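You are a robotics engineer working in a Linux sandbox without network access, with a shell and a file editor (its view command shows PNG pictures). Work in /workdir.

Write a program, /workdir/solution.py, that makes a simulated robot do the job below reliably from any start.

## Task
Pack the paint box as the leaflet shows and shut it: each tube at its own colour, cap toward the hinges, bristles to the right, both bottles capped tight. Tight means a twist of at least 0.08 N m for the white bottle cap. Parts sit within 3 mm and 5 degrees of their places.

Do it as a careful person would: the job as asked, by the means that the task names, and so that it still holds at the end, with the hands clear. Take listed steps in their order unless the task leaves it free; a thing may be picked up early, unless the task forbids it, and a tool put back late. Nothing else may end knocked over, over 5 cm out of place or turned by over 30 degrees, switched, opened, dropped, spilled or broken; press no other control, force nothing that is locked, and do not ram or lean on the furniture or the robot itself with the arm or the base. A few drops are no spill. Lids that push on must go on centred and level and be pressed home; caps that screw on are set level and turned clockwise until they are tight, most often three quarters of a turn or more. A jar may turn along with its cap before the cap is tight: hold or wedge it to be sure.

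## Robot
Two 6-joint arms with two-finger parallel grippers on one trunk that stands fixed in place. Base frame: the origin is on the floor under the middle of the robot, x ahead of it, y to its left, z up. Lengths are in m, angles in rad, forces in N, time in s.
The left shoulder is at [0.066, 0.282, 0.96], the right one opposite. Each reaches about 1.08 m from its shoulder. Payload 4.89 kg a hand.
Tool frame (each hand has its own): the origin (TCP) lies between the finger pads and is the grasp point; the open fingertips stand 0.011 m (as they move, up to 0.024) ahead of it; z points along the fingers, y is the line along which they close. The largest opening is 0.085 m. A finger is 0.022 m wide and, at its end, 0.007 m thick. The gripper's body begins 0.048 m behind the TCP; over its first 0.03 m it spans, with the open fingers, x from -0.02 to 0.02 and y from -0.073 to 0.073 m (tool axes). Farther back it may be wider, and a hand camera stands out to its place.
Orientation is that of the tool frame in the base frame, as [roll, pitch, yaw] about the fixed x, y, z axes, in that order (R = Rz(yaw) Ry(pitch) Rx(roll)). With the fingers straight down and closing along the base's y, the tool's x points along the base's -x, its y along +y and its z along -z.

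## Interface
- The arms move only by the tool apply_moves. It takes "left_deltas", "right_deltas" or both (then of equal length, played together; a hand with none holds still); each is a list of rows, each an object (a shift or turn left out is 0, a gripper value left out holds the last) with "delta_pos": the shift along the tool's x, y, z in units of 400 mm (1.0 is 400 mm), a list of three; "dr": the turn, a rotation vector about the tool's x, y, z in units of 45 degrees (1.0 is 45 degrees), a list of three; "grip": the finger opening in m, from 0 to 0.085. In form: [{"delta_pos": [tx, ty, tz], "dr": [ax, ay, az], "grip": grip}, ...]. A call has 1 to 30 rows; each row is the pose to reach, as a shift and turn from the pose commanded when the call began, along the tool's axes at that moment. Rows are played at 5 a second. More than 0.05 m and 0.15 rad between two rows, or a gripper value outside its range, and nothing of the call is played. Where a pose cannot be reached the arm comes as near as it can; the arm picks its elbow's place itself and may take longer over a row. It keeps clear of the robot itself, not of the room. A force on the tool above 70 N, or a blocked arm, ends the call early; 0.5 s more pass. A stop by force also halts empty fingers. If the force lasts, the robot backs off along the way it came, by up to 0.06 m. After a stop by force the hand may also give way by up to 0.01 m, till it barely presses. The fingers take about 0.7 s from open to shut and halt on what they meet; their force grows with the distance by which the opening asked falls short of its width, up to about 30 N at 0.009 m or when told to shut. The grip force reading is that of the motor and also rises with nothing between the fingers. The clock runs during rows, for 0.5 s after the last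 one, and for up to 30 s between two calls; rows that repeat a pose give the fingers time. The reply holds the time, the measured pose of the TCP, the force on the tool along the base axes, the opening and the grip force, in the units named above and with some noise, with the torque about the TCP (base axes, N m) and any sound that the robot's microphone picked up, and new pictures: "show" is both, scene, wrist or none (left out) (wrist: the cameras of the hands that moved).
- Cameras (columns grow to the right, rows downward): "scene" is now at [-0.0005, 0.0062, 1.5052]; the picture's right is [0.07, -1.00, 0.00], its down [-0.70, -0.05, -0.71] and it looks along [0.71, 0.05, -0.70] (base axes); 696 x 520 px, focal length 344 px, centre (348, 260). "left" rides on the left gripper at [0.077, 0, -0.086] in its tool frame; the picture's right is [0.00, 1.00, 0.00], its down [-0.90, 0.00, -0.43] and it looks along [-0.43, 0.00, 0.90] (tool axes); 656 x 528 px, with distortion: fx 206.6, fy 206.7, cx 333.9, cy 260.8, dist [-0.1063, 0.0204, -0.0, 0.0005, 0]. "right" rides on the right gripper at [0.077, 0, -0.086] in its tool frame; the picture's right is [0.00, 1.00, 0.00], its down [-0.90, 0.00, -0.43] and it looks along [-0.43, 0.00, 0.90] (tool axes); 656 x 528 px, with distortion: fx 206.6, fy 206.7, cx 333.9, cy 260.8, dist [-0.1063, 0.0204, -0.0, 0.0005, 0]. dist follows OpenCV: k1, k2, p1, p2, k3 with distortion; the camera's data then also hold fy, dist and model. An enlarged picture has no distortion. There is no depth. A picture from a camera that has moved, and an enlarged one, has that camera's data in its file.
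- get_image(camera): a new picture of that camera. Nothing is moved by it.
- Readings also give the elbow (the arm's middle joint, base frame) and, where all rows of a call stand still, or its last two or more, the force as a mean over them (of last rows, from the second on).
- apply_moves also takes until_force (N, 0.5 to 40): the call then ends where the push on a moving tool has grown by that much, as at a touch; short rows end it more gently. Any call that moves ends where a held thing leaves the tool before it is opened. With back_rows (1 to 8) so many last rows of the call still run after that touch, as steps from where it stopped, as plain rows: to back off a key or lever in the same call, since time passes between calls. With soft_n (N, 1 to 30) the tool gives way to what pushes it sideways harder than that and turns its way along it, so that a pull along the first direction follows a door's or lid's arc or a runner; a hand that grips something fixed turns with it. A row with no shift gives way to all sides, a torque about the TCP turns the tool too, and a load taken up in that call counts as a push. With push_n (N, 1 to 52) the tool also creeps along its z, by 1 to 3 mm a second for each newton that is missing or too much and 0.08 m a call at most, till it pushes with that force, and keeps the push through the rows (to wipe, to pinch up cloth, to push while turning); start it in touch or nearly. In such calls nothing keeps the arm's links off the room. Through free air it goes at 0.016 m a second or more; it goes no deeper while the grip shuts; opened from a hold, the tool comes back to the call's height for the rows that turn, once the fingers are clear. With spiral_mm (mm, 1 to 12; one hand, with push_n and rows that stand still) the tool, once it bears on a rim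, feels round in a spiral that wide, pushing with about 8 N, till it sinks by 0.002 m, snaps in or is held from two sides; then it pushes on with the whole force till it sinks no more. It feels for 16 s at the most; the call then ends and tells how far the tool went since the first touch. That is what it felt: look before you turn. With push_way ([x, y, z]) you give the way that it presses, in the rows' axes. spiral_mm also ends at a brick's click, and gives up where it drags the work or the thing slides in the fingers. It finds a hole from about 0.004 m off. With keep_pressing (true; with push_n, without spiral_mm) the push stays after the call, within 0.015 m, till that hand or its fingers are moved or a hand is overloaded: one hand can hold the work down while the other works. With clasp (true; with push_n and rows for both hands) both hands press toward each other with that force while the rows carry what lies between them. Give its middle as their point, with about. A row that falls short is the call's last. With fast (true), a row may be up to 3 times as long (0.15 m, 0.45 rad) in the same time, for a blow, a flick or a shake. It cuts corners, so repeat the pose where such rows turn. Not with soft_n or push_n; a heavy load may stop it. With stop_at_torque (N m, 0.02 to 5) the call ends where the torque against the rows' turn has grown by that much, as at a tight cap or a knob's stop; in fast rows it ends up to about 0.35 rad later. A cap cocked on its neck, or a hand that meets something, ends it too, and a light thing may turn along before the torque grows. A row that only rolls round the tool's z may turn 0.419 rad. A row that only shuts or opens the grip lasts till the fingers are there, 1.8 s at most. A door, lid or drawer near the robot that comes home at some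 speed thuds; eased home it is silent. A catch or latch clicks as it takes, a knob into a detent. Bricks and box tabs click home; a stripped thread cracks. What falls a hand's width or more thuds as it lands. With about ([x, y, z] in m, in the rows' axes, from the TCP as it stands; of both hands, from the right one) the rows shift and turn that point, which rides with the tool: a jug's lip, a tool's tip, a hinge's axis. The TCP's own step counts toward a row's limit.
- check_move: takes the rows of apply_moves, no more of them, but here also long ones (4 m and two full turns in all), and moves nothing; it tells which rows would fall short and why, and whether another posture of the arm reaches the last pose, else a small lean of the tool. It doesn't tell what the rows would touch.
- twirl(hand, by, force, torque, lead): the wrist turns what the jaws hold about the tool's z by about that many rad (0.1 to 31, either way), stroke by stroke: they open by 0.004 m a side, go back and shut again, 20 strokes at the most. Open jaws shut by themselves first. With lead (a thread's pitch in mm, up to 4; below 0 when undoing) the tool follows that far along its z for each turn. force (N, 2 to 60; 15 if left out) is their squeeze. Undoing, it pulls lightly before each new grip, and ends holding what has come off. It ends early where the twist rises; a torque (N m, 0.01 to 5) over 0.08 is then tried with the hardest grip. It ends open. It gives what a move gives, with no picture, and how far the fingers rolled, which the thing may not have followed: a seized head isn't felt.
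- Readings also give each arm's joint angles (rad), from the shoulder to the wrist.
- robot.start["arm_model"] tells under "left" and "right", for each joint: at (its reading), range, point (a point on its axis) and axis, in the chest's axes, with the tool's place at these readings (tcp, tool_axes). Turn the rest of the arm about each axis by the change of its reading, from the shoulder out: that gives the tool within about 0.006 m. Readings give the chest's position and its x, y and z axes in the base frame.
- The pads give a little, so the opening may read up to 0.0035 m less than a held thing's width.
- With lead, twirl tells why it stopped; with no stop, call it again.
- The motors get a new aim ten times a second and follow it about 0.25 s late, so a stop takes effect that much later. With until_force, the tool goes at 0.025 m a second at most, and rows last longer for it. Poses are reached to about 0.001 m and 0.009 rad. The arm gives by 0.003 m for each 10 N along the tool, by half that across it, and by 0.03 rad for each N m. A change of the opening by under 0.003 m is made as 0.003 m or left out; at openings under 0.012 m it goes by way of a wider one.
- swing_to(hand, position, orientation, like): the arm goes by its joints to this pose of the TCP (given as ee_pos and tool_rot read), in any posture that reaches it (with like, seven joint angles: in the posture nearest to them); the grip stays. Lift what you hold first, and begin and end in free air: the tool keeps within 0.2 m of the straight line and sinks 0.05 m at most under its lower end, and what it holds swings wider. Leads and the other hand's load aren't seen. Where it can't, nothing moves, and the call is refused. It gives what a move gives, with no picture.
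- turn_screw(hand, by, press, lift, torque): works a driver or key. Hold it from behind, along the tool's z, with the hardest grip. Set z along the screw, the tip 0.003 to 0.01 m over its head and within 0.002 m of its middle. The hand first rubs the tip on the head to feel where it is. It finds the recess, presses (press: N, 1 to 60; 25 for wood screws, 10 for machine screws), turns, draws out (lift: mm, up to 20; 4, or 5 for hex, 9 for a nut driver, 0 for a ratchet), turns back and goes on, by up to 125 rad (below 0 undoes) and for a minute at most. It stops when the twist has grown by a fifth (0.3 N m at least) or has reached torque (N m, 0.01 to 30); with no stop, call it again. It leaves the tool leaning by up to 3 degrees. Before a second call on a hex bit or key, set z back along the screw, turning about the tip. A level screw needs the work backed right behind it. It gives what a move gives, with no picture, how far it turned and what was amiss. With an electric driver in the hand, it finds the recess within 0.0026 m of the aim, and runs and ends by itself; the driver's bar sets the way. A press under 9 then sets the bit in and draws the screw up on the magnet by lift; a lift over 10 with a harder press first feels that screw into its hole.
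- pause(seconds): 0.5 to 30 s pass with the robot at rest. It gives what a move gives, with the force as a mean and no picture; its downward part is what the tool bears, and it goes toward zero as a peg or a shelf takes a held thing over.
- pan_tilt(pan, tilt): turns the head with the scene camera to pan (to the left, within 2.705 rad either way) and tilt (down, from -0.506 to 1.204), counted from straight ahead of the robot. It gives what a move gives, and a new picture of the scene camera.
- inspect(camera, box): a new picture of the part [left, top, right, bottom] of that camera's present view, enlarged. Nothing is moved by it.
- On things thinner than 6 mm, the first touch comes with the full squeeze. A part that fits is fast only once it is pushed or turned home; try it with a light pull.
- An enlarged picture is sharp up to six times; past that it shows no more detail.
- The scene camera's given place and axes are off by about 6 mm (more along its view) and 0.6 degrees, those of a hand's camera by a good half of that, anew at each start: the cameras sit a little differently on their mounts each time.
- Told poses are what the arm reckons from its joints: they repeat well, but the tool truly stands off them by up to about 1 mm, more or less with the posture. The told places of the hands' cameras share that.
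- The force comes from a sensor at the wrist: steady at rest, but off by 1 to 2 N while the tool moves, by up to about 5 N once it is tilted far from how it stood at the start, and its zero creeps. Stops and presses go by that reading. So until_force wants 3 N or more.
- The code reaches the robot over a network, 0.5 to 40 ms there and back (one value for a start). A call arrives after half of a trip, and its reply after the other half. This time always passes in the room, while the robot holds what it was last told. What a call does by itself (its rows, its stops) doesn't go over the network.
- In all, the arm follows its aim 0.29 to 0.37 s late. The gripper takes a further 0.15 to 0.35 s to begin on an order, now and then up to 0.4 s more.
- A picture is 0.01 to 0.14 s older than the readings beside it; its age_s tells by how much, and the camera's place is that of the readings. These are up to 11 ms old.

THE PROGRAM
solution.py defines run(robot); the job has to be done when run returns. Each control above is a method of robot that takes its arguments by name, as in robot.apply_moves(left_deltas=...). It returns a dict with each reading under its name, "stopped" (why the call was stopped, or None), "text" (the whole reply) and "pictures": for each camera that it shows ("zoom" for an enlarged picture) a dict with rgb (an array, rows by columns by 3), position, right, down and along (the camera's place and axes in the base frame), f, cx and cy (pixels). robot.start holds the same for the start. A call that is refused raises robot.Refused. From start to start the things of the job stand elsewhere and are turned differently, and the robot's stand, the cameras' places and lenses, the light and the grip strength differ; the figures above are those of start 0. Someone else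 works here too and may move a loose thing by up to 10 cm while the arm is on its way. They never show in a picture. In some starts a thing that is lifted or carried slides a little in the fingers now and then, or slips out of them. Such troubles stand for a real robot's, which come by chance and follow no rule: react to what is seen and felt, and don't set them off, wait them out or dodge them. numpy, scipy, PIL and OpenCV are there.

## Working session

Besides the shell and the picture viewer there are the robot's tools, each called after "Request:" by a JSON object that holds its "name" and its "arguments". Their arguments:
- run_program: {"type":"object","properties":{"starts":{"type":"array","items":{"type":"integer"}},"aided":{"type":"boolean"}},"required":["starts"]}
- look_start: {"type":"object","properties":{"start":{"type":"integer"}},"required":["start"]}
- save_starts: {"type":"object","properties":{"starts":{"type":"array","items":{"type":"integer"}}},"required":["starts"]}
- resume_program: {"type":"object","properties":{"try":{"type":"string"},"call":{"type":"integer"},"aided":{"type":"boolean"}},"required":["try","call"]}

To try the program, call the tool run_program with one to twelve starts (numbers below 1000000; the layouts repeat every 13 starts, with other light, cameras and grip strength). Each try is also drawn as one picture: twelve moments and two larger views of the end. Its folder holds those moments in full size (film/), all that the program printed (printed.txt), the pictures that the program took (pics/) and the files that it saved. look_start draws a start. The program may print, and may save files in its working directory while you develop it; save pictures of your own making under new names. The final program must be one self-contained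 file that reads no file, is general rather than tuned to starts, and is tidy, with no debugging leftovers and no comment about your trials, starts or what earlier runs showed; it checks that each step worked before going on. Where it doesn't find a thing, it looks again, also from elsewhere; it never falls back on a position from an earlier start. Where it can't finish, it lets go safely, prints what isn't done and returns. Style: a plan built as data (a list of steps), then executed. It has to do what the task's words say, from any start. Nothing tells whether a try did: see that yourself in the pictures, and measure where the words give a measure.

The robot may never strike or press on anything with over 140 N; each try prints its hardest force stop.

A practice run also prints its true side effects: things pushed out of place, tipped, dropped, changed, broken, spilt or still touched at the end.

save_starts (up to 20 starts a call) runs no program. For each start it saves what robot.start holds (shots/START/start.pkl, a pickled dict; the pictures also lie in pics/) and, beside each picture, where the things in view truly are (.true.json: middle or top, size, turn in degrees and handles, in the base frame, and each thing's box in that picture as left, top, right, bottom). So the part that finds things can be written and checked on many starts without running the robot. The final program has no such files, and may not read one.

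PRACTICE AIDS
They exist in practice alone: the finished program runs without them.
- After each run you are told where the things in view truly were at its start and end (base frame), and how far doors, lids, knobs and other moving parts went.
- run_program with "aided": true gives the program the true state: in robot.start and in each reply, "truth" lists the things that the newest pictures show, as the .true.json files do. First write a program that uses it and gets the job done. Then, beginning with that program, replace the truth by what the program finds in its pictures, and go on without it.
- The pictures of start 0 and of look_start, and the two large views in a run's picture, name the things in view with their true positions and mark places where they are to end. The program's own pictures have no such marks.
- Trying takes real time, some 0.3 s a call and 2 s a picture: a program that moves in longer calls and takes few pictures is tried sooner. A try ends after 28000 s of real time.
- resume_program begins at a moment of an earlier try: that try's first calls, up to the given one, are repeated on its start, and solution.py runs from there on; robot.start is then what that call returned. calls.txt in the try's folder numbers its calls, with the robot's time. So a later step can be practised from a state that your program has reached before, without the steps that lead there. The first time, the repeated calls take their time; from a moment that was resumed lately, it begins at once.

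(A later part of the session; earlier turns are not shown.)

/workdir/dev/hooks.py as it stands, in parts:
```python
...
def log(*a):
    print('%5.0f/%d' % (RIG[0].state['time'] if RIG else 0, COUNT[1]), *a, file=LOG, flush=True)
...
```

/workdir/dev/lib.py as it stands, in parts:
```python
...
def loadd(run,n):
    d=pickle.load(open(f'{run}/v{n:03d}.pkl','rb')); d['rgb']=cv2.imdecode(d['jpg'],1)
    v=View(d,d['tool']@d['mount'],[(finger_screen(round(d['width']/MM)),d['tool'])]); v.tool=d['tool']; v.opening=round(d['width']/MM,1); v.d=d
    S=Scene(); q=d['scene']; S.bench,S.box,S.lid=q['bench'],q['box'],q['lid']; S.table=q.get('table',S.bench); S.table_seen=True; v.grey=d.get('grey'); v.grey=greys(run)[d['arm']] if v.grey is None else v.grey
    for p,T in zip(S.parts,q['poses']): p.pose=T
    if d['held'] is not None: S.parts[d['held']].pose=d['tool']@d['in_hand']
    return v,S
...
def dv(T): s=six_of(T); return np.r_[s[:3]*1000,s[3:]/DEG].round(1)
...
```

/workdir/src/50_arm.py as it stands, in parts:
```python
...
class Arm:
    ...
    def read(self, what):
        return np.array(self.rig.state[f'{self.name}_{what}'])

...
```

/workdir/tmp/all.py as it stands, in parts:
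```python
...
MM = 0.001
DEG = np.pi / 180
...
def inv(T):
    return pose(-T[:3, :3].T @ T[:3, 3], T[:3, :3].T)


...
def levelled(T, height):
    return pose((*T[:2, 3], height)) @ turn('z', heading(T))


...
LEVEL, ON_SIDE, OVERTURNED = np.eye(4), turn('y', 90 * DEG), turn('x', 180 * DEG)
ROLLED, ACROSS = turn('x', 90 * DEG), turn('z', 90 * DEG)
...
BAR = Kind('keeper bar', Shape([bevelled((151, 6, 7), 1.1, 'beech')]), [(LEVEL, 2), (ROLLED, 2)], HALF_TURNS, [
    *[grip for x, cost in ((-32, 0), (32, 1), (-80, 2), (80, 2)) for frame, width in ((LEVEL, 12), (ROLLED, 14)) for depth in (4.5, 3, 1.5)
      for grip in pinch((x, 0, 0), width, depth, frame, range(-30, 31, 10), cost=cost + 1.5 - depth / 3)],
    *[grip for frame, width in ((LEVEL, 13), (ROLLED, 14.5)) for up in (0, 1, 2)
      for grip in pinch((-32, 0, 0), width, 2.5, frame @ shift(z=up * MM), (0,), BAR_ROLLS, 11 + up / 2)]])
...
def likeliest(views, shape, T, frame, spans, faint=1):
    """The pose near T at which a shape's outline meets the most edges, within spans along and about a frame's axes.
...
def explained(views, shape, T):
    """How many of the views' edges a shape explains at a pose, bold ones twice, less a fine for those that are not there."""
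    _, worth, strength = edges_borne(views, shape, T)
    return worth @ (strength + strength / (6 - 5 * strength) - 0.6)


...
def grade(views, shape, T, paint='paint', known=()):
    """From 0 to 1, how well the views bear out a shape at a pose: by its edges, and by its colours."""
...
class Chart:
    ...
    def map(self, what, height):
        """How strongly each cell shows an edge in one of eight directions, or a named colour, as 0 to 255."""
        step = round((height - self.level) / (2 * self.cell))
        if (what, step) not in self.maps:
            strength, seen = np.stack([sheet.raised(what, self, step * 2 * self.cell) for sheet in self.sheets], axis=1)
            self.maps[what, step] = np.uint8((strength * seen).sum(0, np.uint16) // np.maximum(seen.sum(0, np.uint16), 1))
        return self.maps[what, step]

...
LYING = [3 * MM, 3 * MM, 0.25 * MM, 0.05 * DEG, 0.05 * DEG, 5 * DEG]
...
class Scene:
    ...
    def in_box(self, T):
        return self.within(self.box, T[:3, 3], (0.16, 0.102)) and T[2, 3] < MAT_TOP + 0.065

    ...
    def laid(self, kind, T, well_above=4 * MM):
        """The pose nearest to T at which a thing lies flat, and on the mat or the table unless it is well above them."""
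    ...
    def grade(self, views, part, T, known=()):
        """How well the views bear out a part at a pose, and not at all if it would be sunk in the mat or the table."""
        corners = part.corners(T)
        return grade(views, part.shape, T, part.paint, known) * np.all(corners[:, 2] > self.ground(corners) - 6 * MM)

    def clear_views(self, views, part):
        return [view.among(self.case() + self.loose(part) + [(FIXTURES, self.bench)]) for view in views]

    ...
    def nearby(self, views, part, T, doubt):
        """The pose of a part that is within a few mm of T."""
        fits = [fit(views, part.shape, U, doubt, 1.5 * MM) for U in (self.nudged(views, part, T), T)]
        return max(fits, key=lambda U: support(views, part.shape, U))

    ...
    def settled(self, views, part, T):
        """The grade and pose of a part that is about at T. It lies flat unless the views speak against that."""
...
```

```bash
cd /workdir; python dev/margins.py 051; grep -n -B6 -A6 "TROUBLE" runs/051_start114/log.txt | cut -c1-200
```

```text
seat tube 128 off [0.38 0.52 0.95] askew [0.5  1.27 2.33] grade [72. 80. 87.]
seat bar 16 off [0.4  0.7  0.74] askew [1.75 2.97 3.71] grade [58.  58.5 64. ]
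seat divider 16 off [0.15 0.23 0.25] askew [0.29 0.67 0.93] grade [66.  66.5 72. ]
seat dipper 16 off [0.78 0.92 0.97] askew [0.92 1.16 1.17] grade [65.  69.5 76.5]
seat bottle 32 off [0.27 0.79 0.86] askew [0.27 0.71 0.73] grade [65.  73.1 78. ]
seat cap 48 off [0.48 0.81 0.91] askew [1.02 1.82 2.84] grade [63. 67. 70.]
seat brush 48 off [0.42 0.63 0.83] askew [0.64 1.35 1.62] grade [54. 56. 62.]
settled bar 41 [41, 49, 50, 50, 50, 50, 50, 51] 54.0
settled tube 74 [74, 74, 79, 79, 79, 79, 80, 80] 85.5
settled divider 10 [58, 58, 59, 60, 60, 64, 68, 72] 62.0
settled dipper 14 [13, 37, 41, 55, 56, 60, 62, 63] 62.5
settled bottle 19 [64, 66, 69, 70, 76, 76, 76, 76] 77.0
settled cap 32 [63, 63, 63, 65, 65, 66, 66, 66] 68.5
settled brush 24 [52, 53, 53, 56, 57, 57, 58, 59] 61.0
load lay the tube in its sl 128 [70, 72, 73, 73, 75, 75] 84.0
load lay the keeper bar ove 16 [46, 46, 47, 48, 49, 51] 52.0
load slide the divider in 19 [57, 60, 60, 60, 60, 61] 62.0
load stand the dipper in it 16 [61, 63, 66, 66, 67, 67] 68.5
load stand a bottle in its  38 [59, 59, 59, 61, 61, 61] 66.0
load screw a cap on tight 36 [60, 66, 68, 69, 69, 70] 74.0
load lay a brush in the rac 48 [50, 52, 52, 53, 56, 56] 62.5
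feel turn the box to face t 15 [0.3, 0.3, 1.0, 1.0, 2.0, 4.5]
feel lay the tube in its sl 131 [0.8, 0.9, 1.0, 1.0, 1.8, 9.1]
feel lay the keeper bar ove 29 [1.0, 4.1, 6.0, 8.3, 8.8, 9.8]
feel slide the divider in 22 [1.1, 1.8, 11.0, 12.6, 17.8, 21.9]
feel stand the dipper in it 18 [0.5, 0.6, 0.7, 0.7, 1.1, 8.3]
feel stand a bottle in its  37 [0.6, 0.6, 0.9, 1.6, 1.9, 9.0]
feel screw a cap on tight 49 [0.5, 0.6, 0.6, 0.7, 0.9, 6.3]
feel lay a brush in the rac 48 [0.7, 0.7, 0.7, 0.7, 0.8, 0.9]
feel shut the lid 8 [-0.2, -0.2, -0.1, -0.0, 0.4, 0.8]
feel check the tubes 1 [7.7]
204-  418/292 == step 12 slide the divider in
205-  418/292 route divider 6s r(0.86,-0.47) y-5 l-4/-50 o12 c3.0 | r^(0.62,-0.04) y13 l40/41 o6 c3.1 | l^(0.58,-0.06) y158 l33/-47 o12 c2.6 | l(0.73,-0.07) y-5 l-4/-50 o6 c1.7
206-  429/296   settled v81 divider [49, 45, 60] [-0.6 -3.1  5.   0.1  0.3  0. ]
207-  434/299   feel 0.4 [ 0.5 -0.   0.4] [0.7 0.5 1.6]
208-  436/300   jaws -5.0 -> 4.1 34.9 [1.1 0.8 1.4]
209-  437/301 route divider 2s r^(0.62,-0.04) y12 l40/40 o6 c2.1 | l^(0.58,-0.06) y158 l33/-47 o12 c2.6 | l(0.73,-0.07) y-5 l-4/-50 o6 c1.7
210:  454/305 TROUBLE the left arm was stopped: fell short [45, 60] [45, 60]
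211-  455/306 route divider 2s r^(0.62,-0.04) y12 l40/40 o6 c4.1 | l^(0.58,-0.06) y158 l33/-47 o12 c2.6 | l(0.73,-0.07) y-5 l-4/-50 o6 c1.7
212-  465/308   jaws 85.0 -> 85.3 0.1 [-0.4  1.4 -0.5]
213:  475/312 TROUBLE the left arm was stopped: fell short [45, 60] [45, 60]
214-  484/315   jaws 85.0 -> 85.3 0.0 [ 0.   1.2 -0.8]
215-  495/317   feel 1.8 [2.  0.6 1.8] [0.4 1.2 1.7]
216-  496/318   jaws 10.1 -> 9.9 0.1 [0.3 1.  1.8]
217-  503/321   jaws 85.0 -> 85.3 0.1 [0.9 0.3 1.9]
218-  511/327   box v84 True [ 0.8 -0.2  0.3  0.  -0.  -0.1]
219-  511/327   settled v84 divider [64, 64, 59] [ 0.2  0.1 -0.2 -0.   0.  -0.1]
```

```bash
cd /workdir && sed -n '/== step 11/,/== step 13/p' runs/051_start117/log.txt | grep -v -E "^ *[0-9]+/[0-9]+ *$" | cut -c1-190
```

```text
  322/239 == step 11 lay the keeper bar over the tubes
  322/239 route keeper bar 2s l(0.64,0.05) y101 l6/-60 o4 c17.2 | l(0.83,0.12) y-93 l-2/-29 o6 c14.4
  332/243   settled v67 keeper bar [56, 63, 63] [-0.7  3.  -3.9 -0.4 -0.2  1. ]
  332/243 route keeper bar 1s l(0.63,0.04) y100 l6/-60 o7 c16.1 | l(0.83,0.12) y-93 l-2/-29 o6 c14.4
  337/247   settled v69 keeper bar [63, 63, 63] [-0.2  0.1 -0.  -0.6  0.1  0. ]
  344/251   feel -0.5 [0.8 0.1 0.4] [-1.7 -0.8  2.1]
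  346/252   jaws 4.0 -> 0.0 30.1 [-4.4 -0.9  9.5]
  348/253   jaws 20.0 -> 20.0 0.1 [-1.2 -1.3  2.1]
  349/254 TROUBLE the fingers did not close on the keeper bar [63, 63] [63, 63]
  350/255 route keeper bar 1s l(0.63,0.04) y100 l7/-61 o7 c18.2 | l(0.83,0.12) y-93 l-2/-29 o6 c14.4
  354/259   settled v71 keeper bar [65, 60, 65] [ -0.3  -0.2   3.1 -10.1   0.   -0.2]
  354/259 route keeper bar 7s r(0.65,0.11) y-82 l-2/-10 o12 c0.3 | r^(0.60,0.08) y-3 l45/-3 o6 c1.3 | l^(0.67,0.11) y-3 l-45/3 o12 c2.3 | l(0.84,0.12) y87 l-0/-0 o6 c1.8
  371/261   jaws 85.0 -> 85.2 0.1 [-0.5 -0.6  0.1]
  377/265   settled v73 keeper bar [56, 52, 56] [  0.5  -6.5   3.5 -14.3   0.   -0.4]
  377/265 route keeper bar 8s r(0.65,0.05) y-79 l10/-23 o12 c1.6 | r^(0.67,0.08) y1 l45/8 o6 c2.3 | l^(0.60,0.11) y-3 l-45/3 o12 c1.3 | l(0.84,0.05) y87 l-0/-0 o6 c0.8
  389/269   settled v75 keeper bar [42, 45, 41] [-0.   6.8 -1.5 24.2  0.6  4. ]
  389/269 route keeper bar 2s l(0.63,0.11) y-81 l10/-60 o4 c16.9 | l(0.83,0.05) y87 l-2/-29 o6 c14.3
  399/271   jaws 85.0 -> 85.2 0.0 [-0.6  0.8 -1.6]
  404/275   settled v77 keeper bar [29, 58, 58] [-2.2  0.6 -0.4 -1.3 -1.2 -3.3]
  404/275 route keeper bar 9s r(0.66,0.05) y-82 l-3/-2 o12 c1.3 | r^(0.67,0.08) y-3 l45/-3 o6 c2.3 | l^(0.60,0.11) y-3 l-45/3 o12 c1.3 | l(0.84,0.05) y87 l-0/-0 o6 c0.8
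  420/277   jaws 85.0 -> 84.8 0.1 [ 0.3 -0.8 -0.1]
  427/281   settled v79 keeper bar [0, 52, 52] [ 2.   1.1 -1.1 10.6 -0.3 -1. ]
  435/286   feel -0.1 [ 0.1  0.  -0.1] [-0.2  0.   0.1]
  437/287   jaws 5.0 -> 12.7 33.8 [-1.3 -1.   4.1]
  438/288 route keeper bar 0s r(0.63,0.08) y90 l0/-0 o6 c0.3 | l(0.63,0.02) y90 l0/-0 o12 c0.3 | l(0.84,0.05) y87 l-0/-0 o6 c0.8
  452/291    > apply_moves stopped in row 24 (right hand): touch
  452/291   feel 6.0 [0.3 0.3 6. ] [-0.6 -0.1  0.4]
  453/292   jaws 18.7 -> 19.2 0.1 [-0.3 -0.2 -0.3]
  454/293 route keeper bar 0s l(0.63,0.02) y90 l0/0 o12 c0.3 | l(0.84,0.05) y87 l-0/-0 o6 c0.8
  460/295   jaws 85.0 -> 85.2 0.0 [-0.4  0.7 -1.4]
  466/299   settled v81 keeper bar [60, 61, 52] [ -1.1   3.3   0.7 -90.   -0.    0. ]
  466/299 route keeper bar 9s r(0.63,0.02) y90 l-0/-0 o12 c0.4 | r^(0.60,0.08) y-3 l45/-3 o6 c1.3 | l^(0.67,0.11) y-3 l-45/3 o12 c2.3 | l(0.84,0.12) y87 l-0/-0 o6 c1.8
  483/301   jaws 85.0 -> 85.2 0.0 [-0.5 -0.8 -0.7]
  488/305   settled v83 keeper bar [50, 57, 54] [-0.  -0.3  0.2 -0.   0.1 -0. ]
  496/310   feel -0.3 [-0.1  0.8 -0.3] [0.2 0.5 0.2]
  498/311   jaws 5.0 -> 12.0 26.4 [0.  0.2 0.2]
  499/312 route keeper bar 0s r(0.63,0.02) y90 l-0/0 o6 c0.4 | l(0.63,0.02) y90 l0/-0 o12 c0.3 | l(0.84,0.05) y87 l-0/-0 o6 c0.8
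  506/314   feel 1.0 [0.4 0.8 1. ] [-0.4 -0.1  2.8]
  508/315   jaws 18.0 -> 17.9 0.0 [-0.3 -0.1  0.3]
  509/316 route keeper bar 0s l(0.63,0.02) y90 l0/0 o12 c0.3 | l(0.84,0.05) y87 l-0/-0 o6 c0.8
  514/318   jaws 85.0 -> 85.2 0.0 [-0.2  0.6 -1.5]
  520/322   settled v85 keeper bar [54, 55, 51] [ -0.8   1.6   1.1 -90.   -0.4   0.4]
  520/322 route keeper bar 11s r(0.63,0.09) y89 l0/0 o12 c1.6 | r^(0.67,0.08) y-3 l45/-3 o6 c2.3 | l^(0.60,0.11) y-3 l-45/3 o12 c1.3 | l(0.84,0.05) y87 l-0/-0 o6 c0.8
  540/324   jaws 85.0 -> 85.2 0.0 [-1.1 -1.3 -0.3]
  544/328   settled v87 keeper bar [57, 53, 56] [ 1.5 -0.6  2.  90.  -0.   0. ]
  544/328 route keeper bar 0s l(0.63,0.02) y89 l0/-0 o12 c0.3 | l(0.84,0.05) y87 l-0/-0 o6 c0.8
  552/330   jaws 85.0 -> 85.2 0.1 [-0.2  1.1 -1.3]
  558/334   settled v89 keeper bar [52, 54, 50] [ -1.9   2.    0.5 -90.   -0.    0. ]
  558/334 route keeper bar 9s r(0.63,0.02) y89 l-0/0 o12 c0.5 | r^(0.60,0.08) y-3 l45/-3 o6 c1.3 | l^(0.67,0.11) y-3 l-45/3 o12 c2.3 | l(0.84,0.12) y87 l-0/-0 o6 c1.8
  576/336   jaws 85.0 -> 85.2 0.1 [-0.6 -0.4 -0.4]
  580/340   settled v91 keeper bar [52, 50, 50] [  0.6   0.2   0.4 180.    0.   -0. ]
  585/342   feel -0.5 [-0.1  0.6 -0.5] [ 0.   0.1 -0.1]
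  587/343   jaws 5.0 -> 12.0 26.4 [-0.1  0.2  0. ]
  588/344 route keeper bar 0s r(0.63,0.02) y90 l-0/0 o6 c0.5 | l(0.63,0.02) y90 l0/-0 o12 c0.3 | l(0.84,0.05) y87 l-0/-0 o6 c0.8
  595/346   feel 1.0 [0.1 0.6 1. ] [-0.4  0.1  2.3]
  596/347   jaws 18.0 -> 17.9 0.0 [ 0.1  0.1 -0.3]
  598/348 route keeper bar 0s l(0.63,0.02) y90 l0/0 o12 c0.3 | l(0.84,0.05) y87 l-0/-0 o6 c0.8
  603/350   jaws 85.0 -> 85.2 0.1 [-0.1  0.5 -1.8]
  609/354   settled v93 keeper bar [48, 52, 50] [ -1.3   1.6   0.9 -90.   -0.6   0.6]
  609/354 route keeper bar 10s r(0.63,0.02) y89 l-0/-0 o12 c0.5 | r^(0.60,0.08) y-3 l45/-3 o6 c1.3 | l^(0.67,0.11) y-3 l-45/3 o12 c2.3 | l(0.84,0.12) y87 l-0/-0 o6 c1.8
  627/356   jaws 85.0 -> 85.2 0.0 [-0.4 -0.4 -0.1]
  631/360   settled v95 keeper bar [54, 45, 51] [ -0.1   0.5  -2.1 -90.    0.   -0. ]
  631/360 route keeper bar 0s l(0.63,0.02) y89 l0/-0 o12 c0.3 | l(0.84,0.05) y87 l-0/-0 o6 c0.8
  638/362   jaws 85.0 -> 84.8 0.0 [-0.2  0.6 -1.1]
  644/366   settled v97 keeper bar [57, 57, 53] [ 0.1 -2.  -0.7 90.  -0.1 -0. ]
  644/366 route keeper bar 10s r(0.63,0.09) y89 l0/0 o12 c1.6 | r^(0.67,0.08) y-3 l45/-3 o6 c2.3 | l^(0.60,0.11) y-3 l-45/3 o12 c1.3 | l(0.84,0.05) y87 l-0/-0 o6 c0.8
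  663/368   jaws 85.0 -> 85.2 0.1 [-0.2 -0.6  0.1]
  668/372   settled v99 keeper bar [58, 56, 58] [  1.5   0.7  -1.9 -90.    0.1   0.1]
  668/372 route keeper bar 0s l(0.63,0.02) y89 l0/-0 o12 c0.3 | l(0.84,0.05) y87 l-0/-0 o6 c0.8
  675/374   jaws 85.0 -> 85.2 0.0 [-0.4  1.2 -1.5]
  681/378   settled v101 keeper bar [59, 59, 59] [-1.1  0.2 -2.5  3.1 -0.1  0.1]
  681/378 route keeper bar 0s l(0.63,0.02) y89 l-0/-3 o12 c1.6 | l(0.84,0.05) y87 l-0/-0 o6 c0.8
  686/382   settled v103 keeper bar [55, 54, 53] [-0.9  0.1  3.  -3.1  0.1 -0.1]
  692/385   feel 0.2 [0.1 0.1 0.2] [-0.2  0.1 -0.3]
  694/386   jaws 3.0 -> 12.0 31.4 [-0.2  0.3 -0.1]
  695/387 route keeper bar 0s l(0.84,0.05) y87 l-0/-0 o6 c0.3
  698/389   box v104 True [-0.2  0.2 -0.  -0.   0.   0. ]
  698/390   load v105 [52, 50] [ 0.8  0.6  0.4  0.2 -0.1 -0.2] 
  701/392   box v106 True [-0.2 -0.3  0.3  0.   0.   0. ]
  701/393   load v107 [56, 50] [ 0.1  0.4 -0.2  0.2  0.   0.2] 
  709/398    > apply_moves stopped in row 10 (left hand): touch
  709/398   feel 8.3 [-0.5  0.1  8.3] [ 0.3 -0.1 -0.5]
  711/399   press [-1.9 -1.1  4.2] [-6.4  0.2  1.7] [0.1 0.1 0. ]
  714/401   feel 0.5 [-1.3 -1.   0.5] [-6.4  1.2  2.6]
  715/402   jaws 18.0 -> 17.9 0.1 [0.  0.3 0.1]
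  717/404   box v108 True [ 0.2  0.1 -0.2 -0.   0.  -0. ]
  717/404 seated keeper bar True [65] [ 0.2 -0.2 -1.7  0.3  2.1 -0. ] 
  717/404 seated keeper bar True [65] [ 0.2 -0.2 -1.7  0.3  2.1 -0. ] 
  717/404 == step 12 slide the divider in
  717/404 route divider 0s r(0.88,-0.31) y-3 l0/-0 o12 c0.0 | r(0.77,0.08) y-3 l0/0 o6 c0.0
  724/406   jaws 85.0 -> 85.2 0.1 [-0.4 -0.7 -0.7]
  728/410   settled v110 divider [71, 71, 72] [ 0.5  0.8 -0.1  0.   0.  -0.1]
  735/415   feel -0.2 [-0.8  0.4 -0.2] [0.1 0.7 0. ]
  737/416   jaws -5.0 -> 4.0 35.9 [-0.2  0.1  0.1]
  738/417 route divider 0s r(0.77,0.08) y-3 l-0/0 o6 c0.0
  742/419   box v111 True [-0.3  0.4  0.8  0.  -0.   0.1]
  742/420   load v112 [54, 61] [ 0.2 -0.1  0.1  0.1 -0.  -0.3] 
  744/422   box v113 True [ 0.2 -0.1 -0.3  0.  -0.   0.1]
  744/423   load v114 [54, 60] [ 0.1  0.  -0.   0.1 -0.  -0.1] 
  752/428    > apply_moves stopped in row 11 (right hand): touch
  752/428   feel 21.9 [ 0.1 -0.1 21.9] [ 0.1  1.  -0.6]
  753/429   press [ 0.7  0.2 18. ] [-2.3 -0.2  6.4] [-0.1 -0.1 -0. ]
  756/431    > apply_moves stopped in row 7 (right hand): touch
  756/431   feel 12.6 [ 0.2  0.1 12.6] [-0.2  0.1 -0.2]
  758/432   press [ 0.7 -0.  11. ] [-0.3  1.9  5.6] [ 0.1 -0.2  0. ]
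  760/434    > apply_moves stopped in row 3 (right hand): touch
  760/434   feel 11.0 [ 0.1  0.1 11. ] [0.  0.4 0.4]
  762/435   press [-0.2  1.2 11.5] [-0.6  3.8  5.2] [ 0.1 -0.2  0. ]
  764/436   press [-0.3 -1.1 11.5] [-1.  -0.9  5.3] [-0.  -0.1 -0. ]
  766/437   press [-1.   0.5 12. ] [-2.7  0.5  4.2] [ 0. -0.  0.]
  768/438   press [ 2.2 -0.2 11.1] [9.4 2.5 3.4] [ 0.  -0.1  0. ]
  770/439   press [-0.4  2.6 11. ] [-1.   5.9  4.7] [ 0.1 -0.2  0. ]
  773/440   press [-0.1 -2.1 11.2] [-3.7 -5.3  4.8] [-0.2 -0.1  0. ]
  774/441 TROUBLE the divider did not go in [71, 72] [54, 60]
  776/442 route divider 0s r(0.77,0.08) y-3 l0/0 o6 c2.0
  777/444   box v115 True [ 0.1  0.2  0.1  0.  -0.  -0.1]
  777/445   load v116 [41, 64] [-0.4  0.  -1.2  0.3 -9.6 -0.1] 
  777/445 route divider 0s r(0.77,0.08) y177 l-1/-10 o6 c1.4
  785/448   box v117 True [-0.1 -0.1 -0.2 -0.   0.   0. ]
  785/449   load v118 [58, 60] [-0.3  0.1 -0.  -0.1  0.  -0.1] 
  787/451   box v119 True [-0.2  0.1  0.2  0.   0.   0. ]
  787/452   load v120 [56, 62] [-0.2 -0.  -0.  -0.1  0.   0. ] 
  798/457   feel 0.6 [-0.4  0.   0.6] [ 0.1  0.4 -0.2]
  800/458   jaws 10.0 -> 10.0 0.0 [-0.1  0.  -0.6]
  800/460   box v121 True [-0.1  0.   0.1 -0.   0.   0. ]
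  800/460 seated divider True [73] [-0.3  0.4  0.5 -0.9  0.2 -0.1] 
  800/460 seated divider True [73] [-0.3  0.4  0.5 -0.9  0.2 -0.1] 
  800/460 == step 13 stand the dipper in its socket
```

```bash
cd /workdir && sed -n '/== step 12/,/== step 13/p' runs/051_start114/log.txt | grep -v -E "^ *[0-9]+/[0-9]+ *$" | cut -c1-190 | tail -22; sed -n 301,314p runs/051_start114/calls.txt | tr '\n' ';'; echo; echo "attempts per step (routes):"; for f in runs/051*/log.txt runs/046*/log.txt; do awk -v f=$f '/== step/{if(n>3)printf "%s:%d ",s,n; n=0; s=$5} / route /{n++} END{print " <-",f}' $f; done; grep -h "route" runs/0[3-5]*/log.txt | grep '\^' | grep -v "keeper" | cut -c1-190 | awk '{$1="";$2="";print}' | sort | uniq | head -30
```

```text
  484/315   jaws 85.0 -> 85.3 0.0 [ 0.   1.2 -0.8]
  495/317   feel 1.8 [2.  0.6 1.8] [0.4 1.2 1.7]
  496/318   jaws 10.1 -> 9.9 0.1 [0.3 1.  1.8]
  503/321   jaws 85.0 -> 85.3 0.1 [0.9 0.3 1.9]
  511/327   box v84 True [ 0.8 -0.2  0.3  0.  -0.  -0.1]
  511/327   settled v84 divider [64, 64, 59] [ 0.2  0.1 -0.2 -0.   0.  -0.1]
  511/327   find_near v84 divider [59, 59, 64, 64] [752.3 179.5 766.8  -0.    0.   85.2] 
  511/327 route divider 0s l(0.75,0.18) y-5 l-0/0 o12 c0.0 | l(0.74,-0.07) y-5 l-0/0 o6 c0.0
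  520/331   settled v86 divider [61, 60, 60] [-0.1  0.4  0.1 -0.  -0.  -0.2]
  527/336   feel -0.2 [ 0.9  0.4 -0.2] [ 0.8 -0.2  0.3]
  529/337   jaws -5.0 -> 4.1 34.5 [ 0.4 -0.1  0.2]
  530/338 route divider 0s l(0.74,-0.07) y-5 l-0/0 o6 c0.0
  533/340   box v87 True [-0.8  0.3 -0.2  0.   0.   0.1]
  533/341   load v88 [53, 60] [ 0.1 -0.3 -0.8 -0.1  0.9  0.5] 
  535/343   box v89 True [ 0.1 -0.  -0.1 -0.   0.  -0. ]
  535/344   load v90 [55, 63] [-0.1 -0.   0.8 -0.1 -2.2  0.2] 
  547/349   feel 1.1 [-0.9 -0.   1.1] [0.3 0.  2.7]
  548/350   jaws 10.1 -> 9.9 0.1 [ 0.4 -0.2  0.1]
  549/352   box v91 True [-0.1 -0.3  0.3 -0.   0.  -0.2]
  549/352 seated divider True [74] [-0.2 -0.8  0.2 -0.2  0.   0.2] 
  549/352 seated divider True [74] [-0.2 -0.8  0.2 -0.2  0.   0.2] 
  549/352 == step 13 stand the dipper in its socket
301 437.0 s apply_moves;302 445.0 s apply_moves;303 451.2 s apply_moves;304 452.1 s apply_moves;305 453.8 s apply_moves;306 455.4 s pause;307 463.1 s apply_moves;308 465.0 s apply_moves;309 466.1 s apply_moves;310 472.3 s apply_moves;311 473.2 s apply_moves;312 474.7 s apply_moves;313 476.2 s pause;314 482.2 s apply_moves;
attempts per step (routes):
turn:4 lay:15 stand:5  <- runs/051_start112/log.txt
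 <- runs/051_start113/log.txt
slide:5 stand:4  <- runs/051_start114/log.txt
stand:4  <- runs/051_start115/log.txt
turn:8  <- runs/051_start116/log.txt
lay:23 slide:4  <- runs/051_start117/log.txt
lay:6 screw:4  <- runs/051_start118/log.txt
stand:5  <- runs/051_start119/log.txt
 <- runs/046_start100/log.txt
lay:4  <- runs/046_start102/log.txt
turn:8  <- runs/046_start103/log.txt
 <- runs/046_start93/log.txt
slide:5  <- runs/046_start94/log.txt
slide:4  <- runs/046_start96/log.txt
 <- runs/046_start97/log.txt
 <- runs/046_start98/log.txt
  dipper 1s r^(0.65,0.01) y-164 l38/43 o6 c2.6 | l^(0.60,0.02) y5 l-12/-50 o12 c1.8 | l(0.77,-0.02) y58 l-34/21 o6 c1.4
  dipper 3s r^(0.60,0.00) y173 l11/-41 o6 c1.7 | l^(0.65,0.02) y161 l-36/45 o12 c2.6 | l(0.77,-0.02) y59 l-43/26 o3 c2.8
  dipper 4s r(0.93,-0.46) y87 l-49/-0 o12 c1.8 | r^(0.65,0.01) y-164 l38/43 o6 c2.6 | l^(0.60,0.02) y7 l-11/-60 o12 c2.5 | l(0.77,-0.02) y58 l-26/16 o6 c0.7
  divider 1s l^(0.66,0.04) y-17 l-37/43 o6 c2.1 | r^(0.61,0.02) y17 l-37/-44 o12 c2.1 | r(0.77,0.00) y-180 l0/-50 o6 c2.1
  divider 1s l^(0.66,0.04) y-17 l-37/43 o6 c4.1 | r^(0.61,0.02) y17 l-37/-44 o12 c2.1 | r(0.77,0.00) y-180 l0/-50 o6 c2.1
  divider 1s r^(0.62,-0.08) y8 l43/29 o6 c1.7 | l^(0.58,-0.05) y-22 l33/-47 o12 c2.1 | l(0.73,-0.07) y175 l-4/-50 o6 c2.1
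  divider 1s r^(0.62,-0.08) y8 l43/30 o6 c1.7 | l^(0.58,-0.05) y-22 l33/-47 o12 c2.1 | l(0.73,-0.07) y175 l-4/-50 o6 c2.1
  divider 1s r^(0.64,-0.02) y14 l40/34 o6 c1.8 | l^(0.60,0.00) y-16 l38/-43 o12 c2.1 | l(0.75,0.00) y-178 l1/-50 o6 c2.1
  divider 1s r^(0.65,-0.02) y12 l41/32 o6 c1.7 | l^(0.61,0.00) y-17 l37/-44 o12 c2.1 | l(0.76,-0.00) y180 l-0/-50 o6 c2.1
  divider 1s r^(0.65,-0.07) y13 l41/33 o6 c1.8 | l^(0.61,-0.05) y-17 l37/-44 o12 c2.1 | l(0.76,-0.05) y-180 l0/-50 o6 c2.1
  divider 2s r^(0.61,0.01) y-162 l-36/-44 o6 c2.6 | l^(0.66,0.04) y-17 l-37/44 o12 c3.1 | l^(0.66,0.04) y-17 l-37/44 o6 c3.1 | r^(0.61,0.02) y17 l-37/-44 o12 c2.1 | r(0.77,0.00
  divider 2s r^(0.62,-0.04) y12 l40/40 o6 c2.1 | l^(0.58,-0.06) y158 l33/-47 o12 c2.6 | l(0.73,-0.07) y-5 l-4/-50 o6 c1.7
  divider 2s r^(0.62,-0.04) y12 l40/40 o6 c4.1 | l^(0.58,-0.06) y158 l33/-47 o12 c2.6 | l(0.73,-0.07) y-5 l-4/-50 o6 c1.7
  divider 2s r^(0.66,0.02) y18 l36/44 o6 c2.1 | l^(0.61,-0.01) y-17 l37/-44 o12 c3.1 | l^(0.61,-0.01) y-17 l37/-44 o6 c3.1 | r^(0.66,0.01) y17 l37/44 o12 c2.1 | r(0.77,0.00) y0
  divider 3s l^(0.60,-0.02) y-95 l-35/3 o6 c1.1 | r^(0.62,-0.08) y8 l43/30 o12 c2.7 | r^(0.62,-0.08) y8 l43/30 o6 c2.7 | l^(0.58,-0.05) y-22 l33/-47 o12 c2.1 | l(0.73,-0.07) y1
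  divider 3s l^(0.63,-0.01) y89 l-35/-0 o6 c1.1 | r^(0.65,-0.07) y13 l41/33 o12 c2.7 | r^(0.65,-0.07) y13 l41/33 o6 c2.7 | l^(0.61,-0.05) y-17 l37/-44 o12 c2.1 | l(0.76,-0.05)
  divider 4s l^(0.60,-0.02) y-95 l-34/3 o6 c1.1 | r^(0.62,-0.08) y8 l43/30 o12 c2.7 | r^(0.62,-0.08) y8 l43/30 o6 c2.7 | l^(0.58,-0.05) y-22 l33/-47 o12 c2.1 | l(0.73,-0.07) y1
  divider 4s r(0.88,-0.38) y0 l0/-50 o12 c3.5 | r^(0.66,-0.01) y18 l37/44 o6 c3.1 | l^(0.61,0.01) y-17 l37/-43 o12 c2.1 | l(0.77,0.00) y180 l-0/-50 o6 c2.1
  divider 4s r^(0.62,-0.07) y-1 l45/7 o6 c1.3 | l^(0.58,-0.03) y-9 l-43/15 o12 c2.3 | l^(0.60,-0.02) y-95 l-35/3 o6 c2.1 | r^(0.62,-0.08) y8 l43/30 o12 c2.7 | r^(0.62,-0.08) y8
  divider 5s l^(0.62,0.04) y92 l-35/-1 o6 c1.1 | r^(0.64,-0.02) y14 l40/34 o12 c2.7 | r^(0.64,-0.02) y14 l40/34 o6 c2.7 | l^(0.60,0.00) y-16 l38/-43 o12 c2.1 | l(0.75,0.00) y-1
  divider 5s l^(0.63,0.04) y90 l-35/0 o6 c1.1 | r^(0.65,-0.02) y13 l41/33 o12 c2.7 | r^(0.65,-0.02) y13 l41/33 o6 c2.7 | l^(0.61,0.00) y-17 l37/-44 o12 c2.1 | l(0.76,-0.00) y18
  divider 5s r(0.93,-0.38) y0 l1/-51 o12 c3.2 | r^(0.66,0.02) y17 l37/44 o6 c3.1 | l^(0.61,-0.01) y-17 l37/-44 o12 c3.1 | l^(0.61,-0.01) y-17 l37/-44 o6 c3.1 | r^(0.66,0.01) y1
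  divider 6s r(0.86,-0.47) y-5 l-4/-50 o12 c3.0 | r^(0.62,-0.04) y13 l40/41 o6 c3.1 | l^(0.58,-0.06) y158 l33/-47 o12 c2.6 | l(0.73,-0.07) y-5 l-4/-50 o6 c1.7
  divider 6s r(0.87,-0.47) y-5 l1/10 o12 c1.8 | r^(0.62,-0.07) y-1 l45/7 o6 c2.3 | l^(0.58,-0.03) y-9 l-43/15 o12 c2.3 | l^(0.60,-0.02) y-95 l-35/3 o6 c2.1 | r^(0.62,-0.08) y8
  divider 6s r^(0.59,-0.01) y-3 l44/-10 o6 c1.3 | l^(0.64,0.03) y6 l-44/-12 o12 c2.3 | l^(0.62,0.04) y92 l-35/-1 o6 c2.1 | r^(0.64,-0.02) y14 l40/34 o12 c2.7 | r^(0.64,-0.02) y
  divider 6s r^(0.60,-0.01) y-4 l44/-11 o6 c1.3 | l^(0.65,0.02) y4 l-45/-11 o12 c2.3 | l^(0.63,0.04) y90 l-35/0 o6 c2.1 | r^(0.65,-0.02) y13 l41/33 o12 c2.7 | r^(0.65,-0.02) y1
  divider 6s r^(0.60,-0.06) y-8 l43/-22 o6 c1.5 | l^(0.65,-0.03) y4 l-45/-11 o12 c2.3 | l^(0.63,-0.01) y90 l-35/0 o6 c2.1 | r^(0.65,-0.07) y13 l41/33 o12 c2.7 | r^(0.65,-0.07)
  divider 7s r(0.88,-0.38) y0 l-1/-10 o12 c1.4 | r^(0.60,-0.01) y-4 l44/-11 o6 c2.3 | l^(0.65,0.02) y4 l-45/-11 o12 c2.3 | l^(0.63,0.04) y90 l-35/0 o6 c2.1 | r^(0.65,-0.02) y13
  divider 7s r(0.88,-0.38) y2 l0/-10 o12 c1.4 | r^(0.59,-0.01) y-3 l45/-10 o6 c2.3 | l^(0.64,0.03) y6 l-44/-12 o12 c2.3 | l^(0.62,0.04) y92 l-35/-1 o6 c2.1 | r^(0.64,-0.02) y14
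  divider 7s r(0.88,-0.44) y-0 l-0/-20 o12 c2.0 | r^(0.60,-0.06) y-9 l43/-22 o6 c2.5 | l^(0.65,-0.03) y4 l-45/-11 o12 c2.3 | l^(0.63,-0.01) y90 l-35/0 o6 c2.1 | r^(0.65,-0.07)
```

```bash
cd /workdir && sed -n '/== step 11/,/== step 12/p' runs/051_start112/log.txt | grep -E "route|settled|jaws [0-9.]+ -> 1[0-9]|feel" | cut -c1-200; grep -h "settled.*keeper bar" runs/051*/log.txt runs/04[56]*/log.txt | grep -v 051_start11[27] | cut -c1-110 | awk '{print}' | grep -E " -?(90|180)\. " | wc -l
```

```text
  591/365 route keeper bar 0s l(0.63,-0.17) y-90 l0/0 o12 c0.3 | l(0.85,0.08) y89 l-0/-0 o6 c0.8
  599/369   settled v96 keeper bar [31, 59, 57] [  0.3  10.5   0.1 180.    0.5  -0. ]
  599/369 route keeper bar 0s l(0.62,-0.23) y90 l-0/0 o12 c0.3 | l(0.85,0.08) y89 l-0/-0 o6 c0.8
  608/374   settled v98 keeper bar [0, 0, 50] [  0.1   2.    1.1 -90.    0.1  -0.1]
  608/374 route keeper bar 8s r(0.62,-0.17) y90 l0/-0 o12 c1.6 | r^(0.67,0.10) y-1 l45/-1 o6 c2.3 | l^(0.60,0.13) y-1 l-45/1 o12 c1.3 | l(0.85,0.08) y89 l-0/-0 o6 c0.8
  629/380   settled v100 keeper bar [57, 58, 56] [ 1.1  0.2 -0.2 -0.   0.   0. ]
  635/383   feel 0.3 [ 0.4 -0.   0.3] [-0.3 -0.1  0.4]
  637/384   jaws 5.0 -> 11.9 26.3 [ 0.1 -0.4  0.5]
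  639/385 route keeper bar 0s r(0.63,0.01) y90 l0/-0 o6 c0.3 | l(0.63,-0.05) y90 l0/-0 o12 c0.3 | l(0.85,0.08) y89 l-0/-0 o6 c0.8
  647/387   feel 0.8 [-0.2  0.1  0.8] [-0.4 -0.6  1.7]
  648/388   jaws 17.9 -> 18.2 0.0 [-0.6 -0.5  0.6]
  650/389 route keeper bar 0s l(0.63,-0.05) y90 l0/0 o12 c0.3 | l(0.85,0.08) y89 l-0/-0 o6 c0.8
  661/395   settled v102 keeper bar [60, 60, 54] [ -1.2   2.1   1.1 -90.   -0.1   0.1]
  661/395 route keeper bar 8s r(0.63,0.01) y90 l0/0 o12 c1.6 | r^(0.67,0.10) y-1 l45/-1 o6 c2.3 | l^(0.60,0.13) y-1 l-45/1 o12 c1.3 | l(0.85,0.08) y89 l-0/-0 o6 c0.8
  682/401   settled v104 keeper bar [57, 59, 52] [-0.4 -0.9  1.8 90.   0.1 -0.2]
  682/401 route keeper bar 0s l(0.63,-0.05) y90 l-0/-0 o12 c0.3 | l(0.85,0.08) y89 l-0/-0 o6 c0.8
  695/407   settled v106 keeper bar [52, 59, 51] [  0.2   2.2   0.9 -90.    0.2  -0.2]
  695/407 route keeper bar 8s r(0.63,0.01) y90 l0/0 o12 c1.6 | r^(0.67,0.10) y-1 l45/-1 o6 c2.3 | l^(0.60,0.13) y-1 l-45/1 o12 c1.3 | l(0.85,0.08) y89 l-0/-0 o6 c0.8
  716/413   settled v108 keeper bar [55, 59, 50] [-0.3 -1.2  1.5 90.   0.  -0. ]
  716/413 route keeper bar 0s l(0.63,-0.05) y90 l-0/-0 o12 c0.3 | l(0.85,0.08) y89 l-0/-0 o6 c0.8
  729/419   settled v110 keeper bar [52, 58, 53] [  0.3   1.7   1.1 -90.    0.   -0. ]
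  729/419 route keeper bar 8s r(0.63,-0.05) y90 l-0/0 o12 c0.5 | r^(0.60,0.11) y-1 l45/-1 o6 c1.3 | l^(0.67,0.13) y-1 l-45/1 o12 c2.3 | l(0.85,0.15) y89 l-0/-0 o6 c1.8
  751/425   settled v112 keeper bar [52, 55, 51] [  -1.3    0.2    0.5 -180.    -0.    -0.1]
  757/428   feel 0.2 [0.4 0.  0.2] [-0.1 -0.7  0.9]
  759/429   jaws 5.0 -> 11.9 26.3 [-0.1 -0.6  0.8]
  760/430 route keeper bar 0s r(0.70,0.03) y89 l-0/0 o6 c0.3 | l(0.70,0.03) y89 l0/-0 o12 c0.3 | l(0.85,0.08) y89 l-0/-0 o6 c0.8
  769/432   feel 1.0 [-0.3  0.4  1. ] [-0.5 -1.   3.5]
  770/433   jaws 17.9 -> 18.2 0.0 [-0.1 -0.3  0.9]
  771/434 route keeper bar 0s l(0.70,0.03) y89 l0/0 o12 c0.3 | l(0.85,0.08) y89 l-0/-0 o6 c0.8
  783/440   settled v114 keeper bar [60, 60, 51] [  1.    2.3   1.2 -90.    0.2  -0.2]
  783/440 route keeper bar 8s r(0.70,0.09) y89 l0/0 o12 c1.6 | r^(0.67,0.10) y-1 l45/-1 o6 c2.3 | l^(0.60,0.13) y-1 l-45/1 o12 c1.3 | l(0.85,0.08) y89 l-0/-0 o6 c0.8
  805/446   settled v116 keeper bar [62, 62, 58] [-0.4 -1.2  1.4 90.  -0.   0. ]
  805/446 route keeper bar 0s l(0.70,0.03) y89 l-0/-0 o12 c0.3 | l(0.85,0.08) y89 l-0/-0 o6 c0.8
  818/452   settled v118 keeper bar [54, 60, 54] [   0.2   -0.5    0.2 -180.    -0.2   -0. ]
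  827/457   feel 0.0 [0.3 0.7 0. ] [ 0.   1.3 -0.2]
  828/458   jaws 3.0 -> 11.9 35.0 [0.1 1.5 0.3]
  830/459 route keeper bar 0s l(0.85,0.08) y88 l-0/0 o6 c0.9
  845/470   feel 4.1 [0.2 0.2 4.1] [0.2 0.6 1.3]
  859/478   jaws 17.9 -> 18.2 0.2 [0.1 0.6 0.1]
23
```

```bash
cd /workdir && cat > dev/t91.py <<'EOF'
exec(open('dev/lib.py').read())
import re
for run in ['051_start112','051_start117','046_start98','051_start116','051_start118','046_start102','046_start103']:
    L=open(f'runs/{run}/log.txt').read()
    for n in map(int,re.findall(r'settled v(\d+) keeper bar',L)):
        (a,_),(b,S)=loadd('runs/'+run,n-1),loadd('runs/'+run,n)
        if a.d['arm']!=b.d['arm'] or S.bar.pose is None or S.in_box(S.bar.pose): continue
        T=S.bar.pose; views=S.clear_views([a,b],S.bar); out=[]
        for roll in (LEVEL,ROLLED):
            U=S.laid(BAR,T@roll,1); U=likeliest(views,BAR.shape,U,levelled(U,U[2,3]),[0,16*MM,0,0,0,5*DEG]); U=S.nearby(views,S.bar,U,LYING)
            out.append('%s %d e%d y%.1f'%('L' if abs(U[2,2])>.7 else 'R',100*S.grade(views,S.bar,U),explained(views,BAR.shape,U),1000*(inv(T)@U)[1 if abs(T[2,2])>.7 else 2,3]))
        m,U=S.settled([a,b],S.bar,T)
        print(run,n,'z%.0f'%(T[2,3]*1000),out,'->',round(m*100),dv(inv(T)@U))
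EOF
time python dev/t91.py
```

```text
051_start112 16 z759 ['L 56 e289 y-0.2', 'R 43 e59 y0.3'] -> 67 [-0.3 -0.3  0.2  1.6 -1.3  0.5]
051_start112 18 z759 ['L 54 e277 y-0.6', 'R 44 e78 y-0.0'] -> 55 [-0.6 -0.6 -0.1  0.   0.  -0. ]
051_start112 96 z747 ['L 56 e251 y10.5', 'R 41 e78 y12.1'] -> 57 [  0.3  10.5   0.1 180.    0.5  -0. ]
051_start112 98 z747 ['L 49 e149 y0.1', 'R 50 e168 y2.0'] -> 50 [  0.1   2.    1.1 -90.    0.1  -0.1]
051_start112 100 z746 ['R 56 e232 y-0.2', 'L 53 e210 y-2.1'] -> 56 [ 1.   0.2 -0.2 -0.   0.   0. ]
051_start112 102 z747 ['L 46 e98 y0.0', 'R 53 e197 y2.1'] -> 54 [ -1.2   2.1   1.  -90.   -0.1   0.1]
051_start112 104 z746 ['R 49 e181 y0.0', 'L 52 e170 y1.8'] -> 52 [-0.4 -0.9  1.8 90.   0.2 -0.2]
051_start112 106 z747 ['L 45 e99 y0.1', 'R 50 e171 y2.2'] -> 51 [  0.2   2.2   0.9 -90.    0.2  -0.2]
051_start112 108 z746 ['R 49 e172 y0.3', 'L 49 e195 y1.5'] -> 49 [-0.2 -1.2  1.5 90.   0.  -0. ]
051_start112 110 z747 ['L 48 e109 y-0.5', 'R 53 e204 y1.7'] -> 53 [  0.3   1.7   1.1 -90.    0.   -0. ]
051_start112 112 z746 ['R 50 e150 y0.5', 'L 46 e147 y1.7'] -> 50 [  -1.3    0.2    0.5 -180.    -0.    -0.1]
051_start112 114 z759 ['L 49 e133 y0.5', 'R 51 e178 y2.3'] -> 51 [  1.    2.3   1.2 -90.    0.2  -0.2]
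051_start112 116 z758 ['R 57 e261 y0.4', 'L 53 e239 y1.3'] -> 57 [  -0.6   -0.     0.4 -180.     0.    -0.1]
051_start112 118 z759 ['L 51 e172 y-0.6', 'R 51 e192 y1.2'] -> 52 [   0.2   -0.6    0.2 -180.    -0.2   -0. ]
051_start117 67 z755 ['R 42 e103 y-3.6', 'L 28 e-116 y-7.4'] -> 62 [-0.7  3.  -3.9 -0.3 -0.2  1. ]
051_start117 69 z758 ['R 42 e113 y0.2', 'L 43 e116 y-0.3'] -> 63 [-0.2  0.1 -0.  -0.5  0.1 -0. ]
051_start117 71 z758 ['R 38 e51 y3.3', 'L 26 e1 y-9.5'] -> 65 [ -0.2  -0.2   3.  -10.1   0.   -0.2]
051_start117 73 z758 ['R 36 e13 y0.1', 'L 43 e63 y0.0'] -> 54 [  0.4  -6.6   3.5 -14.4   0.   -0.2]
051_start117 75 z752 ['R 41 e94 y-1.5', 'L 0 e68 y-5.0'] -> 41 [-0.   6.8 -1.5 24.2  0.6  4. ]
051_start117 77 z758 ['R 37 e26 y0.2', 'L 35 e2 y-0.5'] -> 57 [-2.2  0.6 -0.4 -1.3 -1.2 -3.3]
051_start117 79 z759 ['R 39 e88 y0.2', 'L 40 e105 y1.2'] -> 52 [ 2.8  1.  -1.1 10.6 -0.3 -1.1]
051_start117 81 z747 ['L 48 e157 y2.3', 'R 51 e176 y3.3'] -> 52 [ -1.1   3.3   0.8 -90.   -0.    0. ]
051_start117 83 z746 ['R 53 e222 y0.2', 'L 49 e112 y-1.9'] -> 54 [-0.  -0.3  0.2 -0.   0.1 -0. ]
051_start117 85 z747 ['L 46 e151 y0.6', 'R 50 e152 y1.6'] -> 50 [ -0.7   1.6   1.  -90.   -0.4   0.4]
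051_start117 87 z746 ['R 50 e212 y-0.1', 'L 54 e229 y2.0'] -> 55 [ 1.5 -0.6  2.  90.  -0.   0. ]
051_start117 89 z747 ['L 42 e86 y0.3', 'R 50 e167 y2.0'] -> 51 [ -1.8   2.    0.5 -90.   -0.    0. ]
051_start117 91 z746 ['R 51 e190 y0.4', 'L 46 e132 y1.9'] -> 52 [  0.6   0.2   0.4 180.    0.   -0. ]
051_start117 93 z747 ['L 46 e150 y0.7', 'R 50 e139 y1.6'] -> 50 [ -1.3   1.6   0.9 -90.   -0.6   0.6]
051_start117 95 z746 ['R 50 e168 y-0.1', 'L 50 e166 y-2.1'] -> 51 [ 0.3  0.  -0.1 -0.  -0.  -0. ]
051_start117 97 z747 ['L 46 e151 y-0.9', 'R 52 e162 y-2.0'] -> 53 [ 0.1 -2.  -0.7 90.  -0.1 -0. ]
051_start117 99 z746 ['R 52 e242 y0.1', 'L 56 e256 y-1.9'] -> 56 [  1.3   0.7  -1.9 -90.    0.1   0.1]
051_start117 101 z747 ['L 43 e111 y-1.0', 'R 49 e153 y-2.1'] -> 59 [-1.1  0.2 -2.5  3.2 -0.1  0.1]
051_start117 103 z744 ['L 52 e164 y0.1', 'R 46 e102 y-1.6'] -> 52 [-0.9  0.1  3.  -3.1  0.1 -0.1]
046_start98 67 z746 ['R 59 e279 y0.4', 'L 41 e40 y-0.4'] -> 60 [ 0.7 -0.6  0.4 -0.  -0.3 -0. ]
046_start98 69 z962 ['L 9 e-367 y132.4', 'R 10 e-333 y133.1'] -> 67 [ 1.2 -0.5 -1.   1.6  0.2  0. ]
051_start116 14 z754 ['L 38 e49 y2.1', 'R 35 e-22 y2.4'] -> 66 [ 0.3  0.4  1.3 -1.2  0.4  0.1]
051_start116 92 z747 ['L 48 e153 y0.6', 'R 44 e105 y-1.4'] -> 49 [ 0.3  0.6  0.  -0.   0.   0.3]
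051_start118 79 z759 ['L 60 e333 y1.3', 'R 35 e32 y-0.2'] -> 61 [-0.7  1.3 -0.1 -0.  -0.   0.2]
046_start102 12 z759 ['L 63 e478 y0.4', 'R 52 e237 y-1.0'] -> 64 [-0.7  0.4  0.2 -0.  -0.   0.1]
046_start102 87 z747 ['L 52 e160 y1.2', 'R 56 e284 y2.6'] -> 57 [ 0.3  2.6 -1.3 90.   0.   0. ]
046_start102 89 z746 ['R 45 e64 y-0.2', 'L 58 e258 y0.5'] -> 58 [  0.7   1.2   0.5 -90.   -0.1  -0. ]
046_start102 91 z747 ['L 52 e200 y1.0', 'R 50 e220 y-0.6'] -> 53 [  -0.     1.     0.2 -180.    -0.    -0. ]
046_start103 14 z754 ['L 38 e41 y1.9', 'R 39 e54 y2.2'] -> 63 [ 0.2 -0.1  1.4 -0.9 -0.   0. ]
046_start103 89 z747 ['L 55 e229 y1.1', 'R 46 e134 y-0.7'] -> 56 [-0.2  1.1 -0.1 -0.  -0.   0.2]
real	2m23.554s
user	2m14.162s
sys	0m0.445s
```

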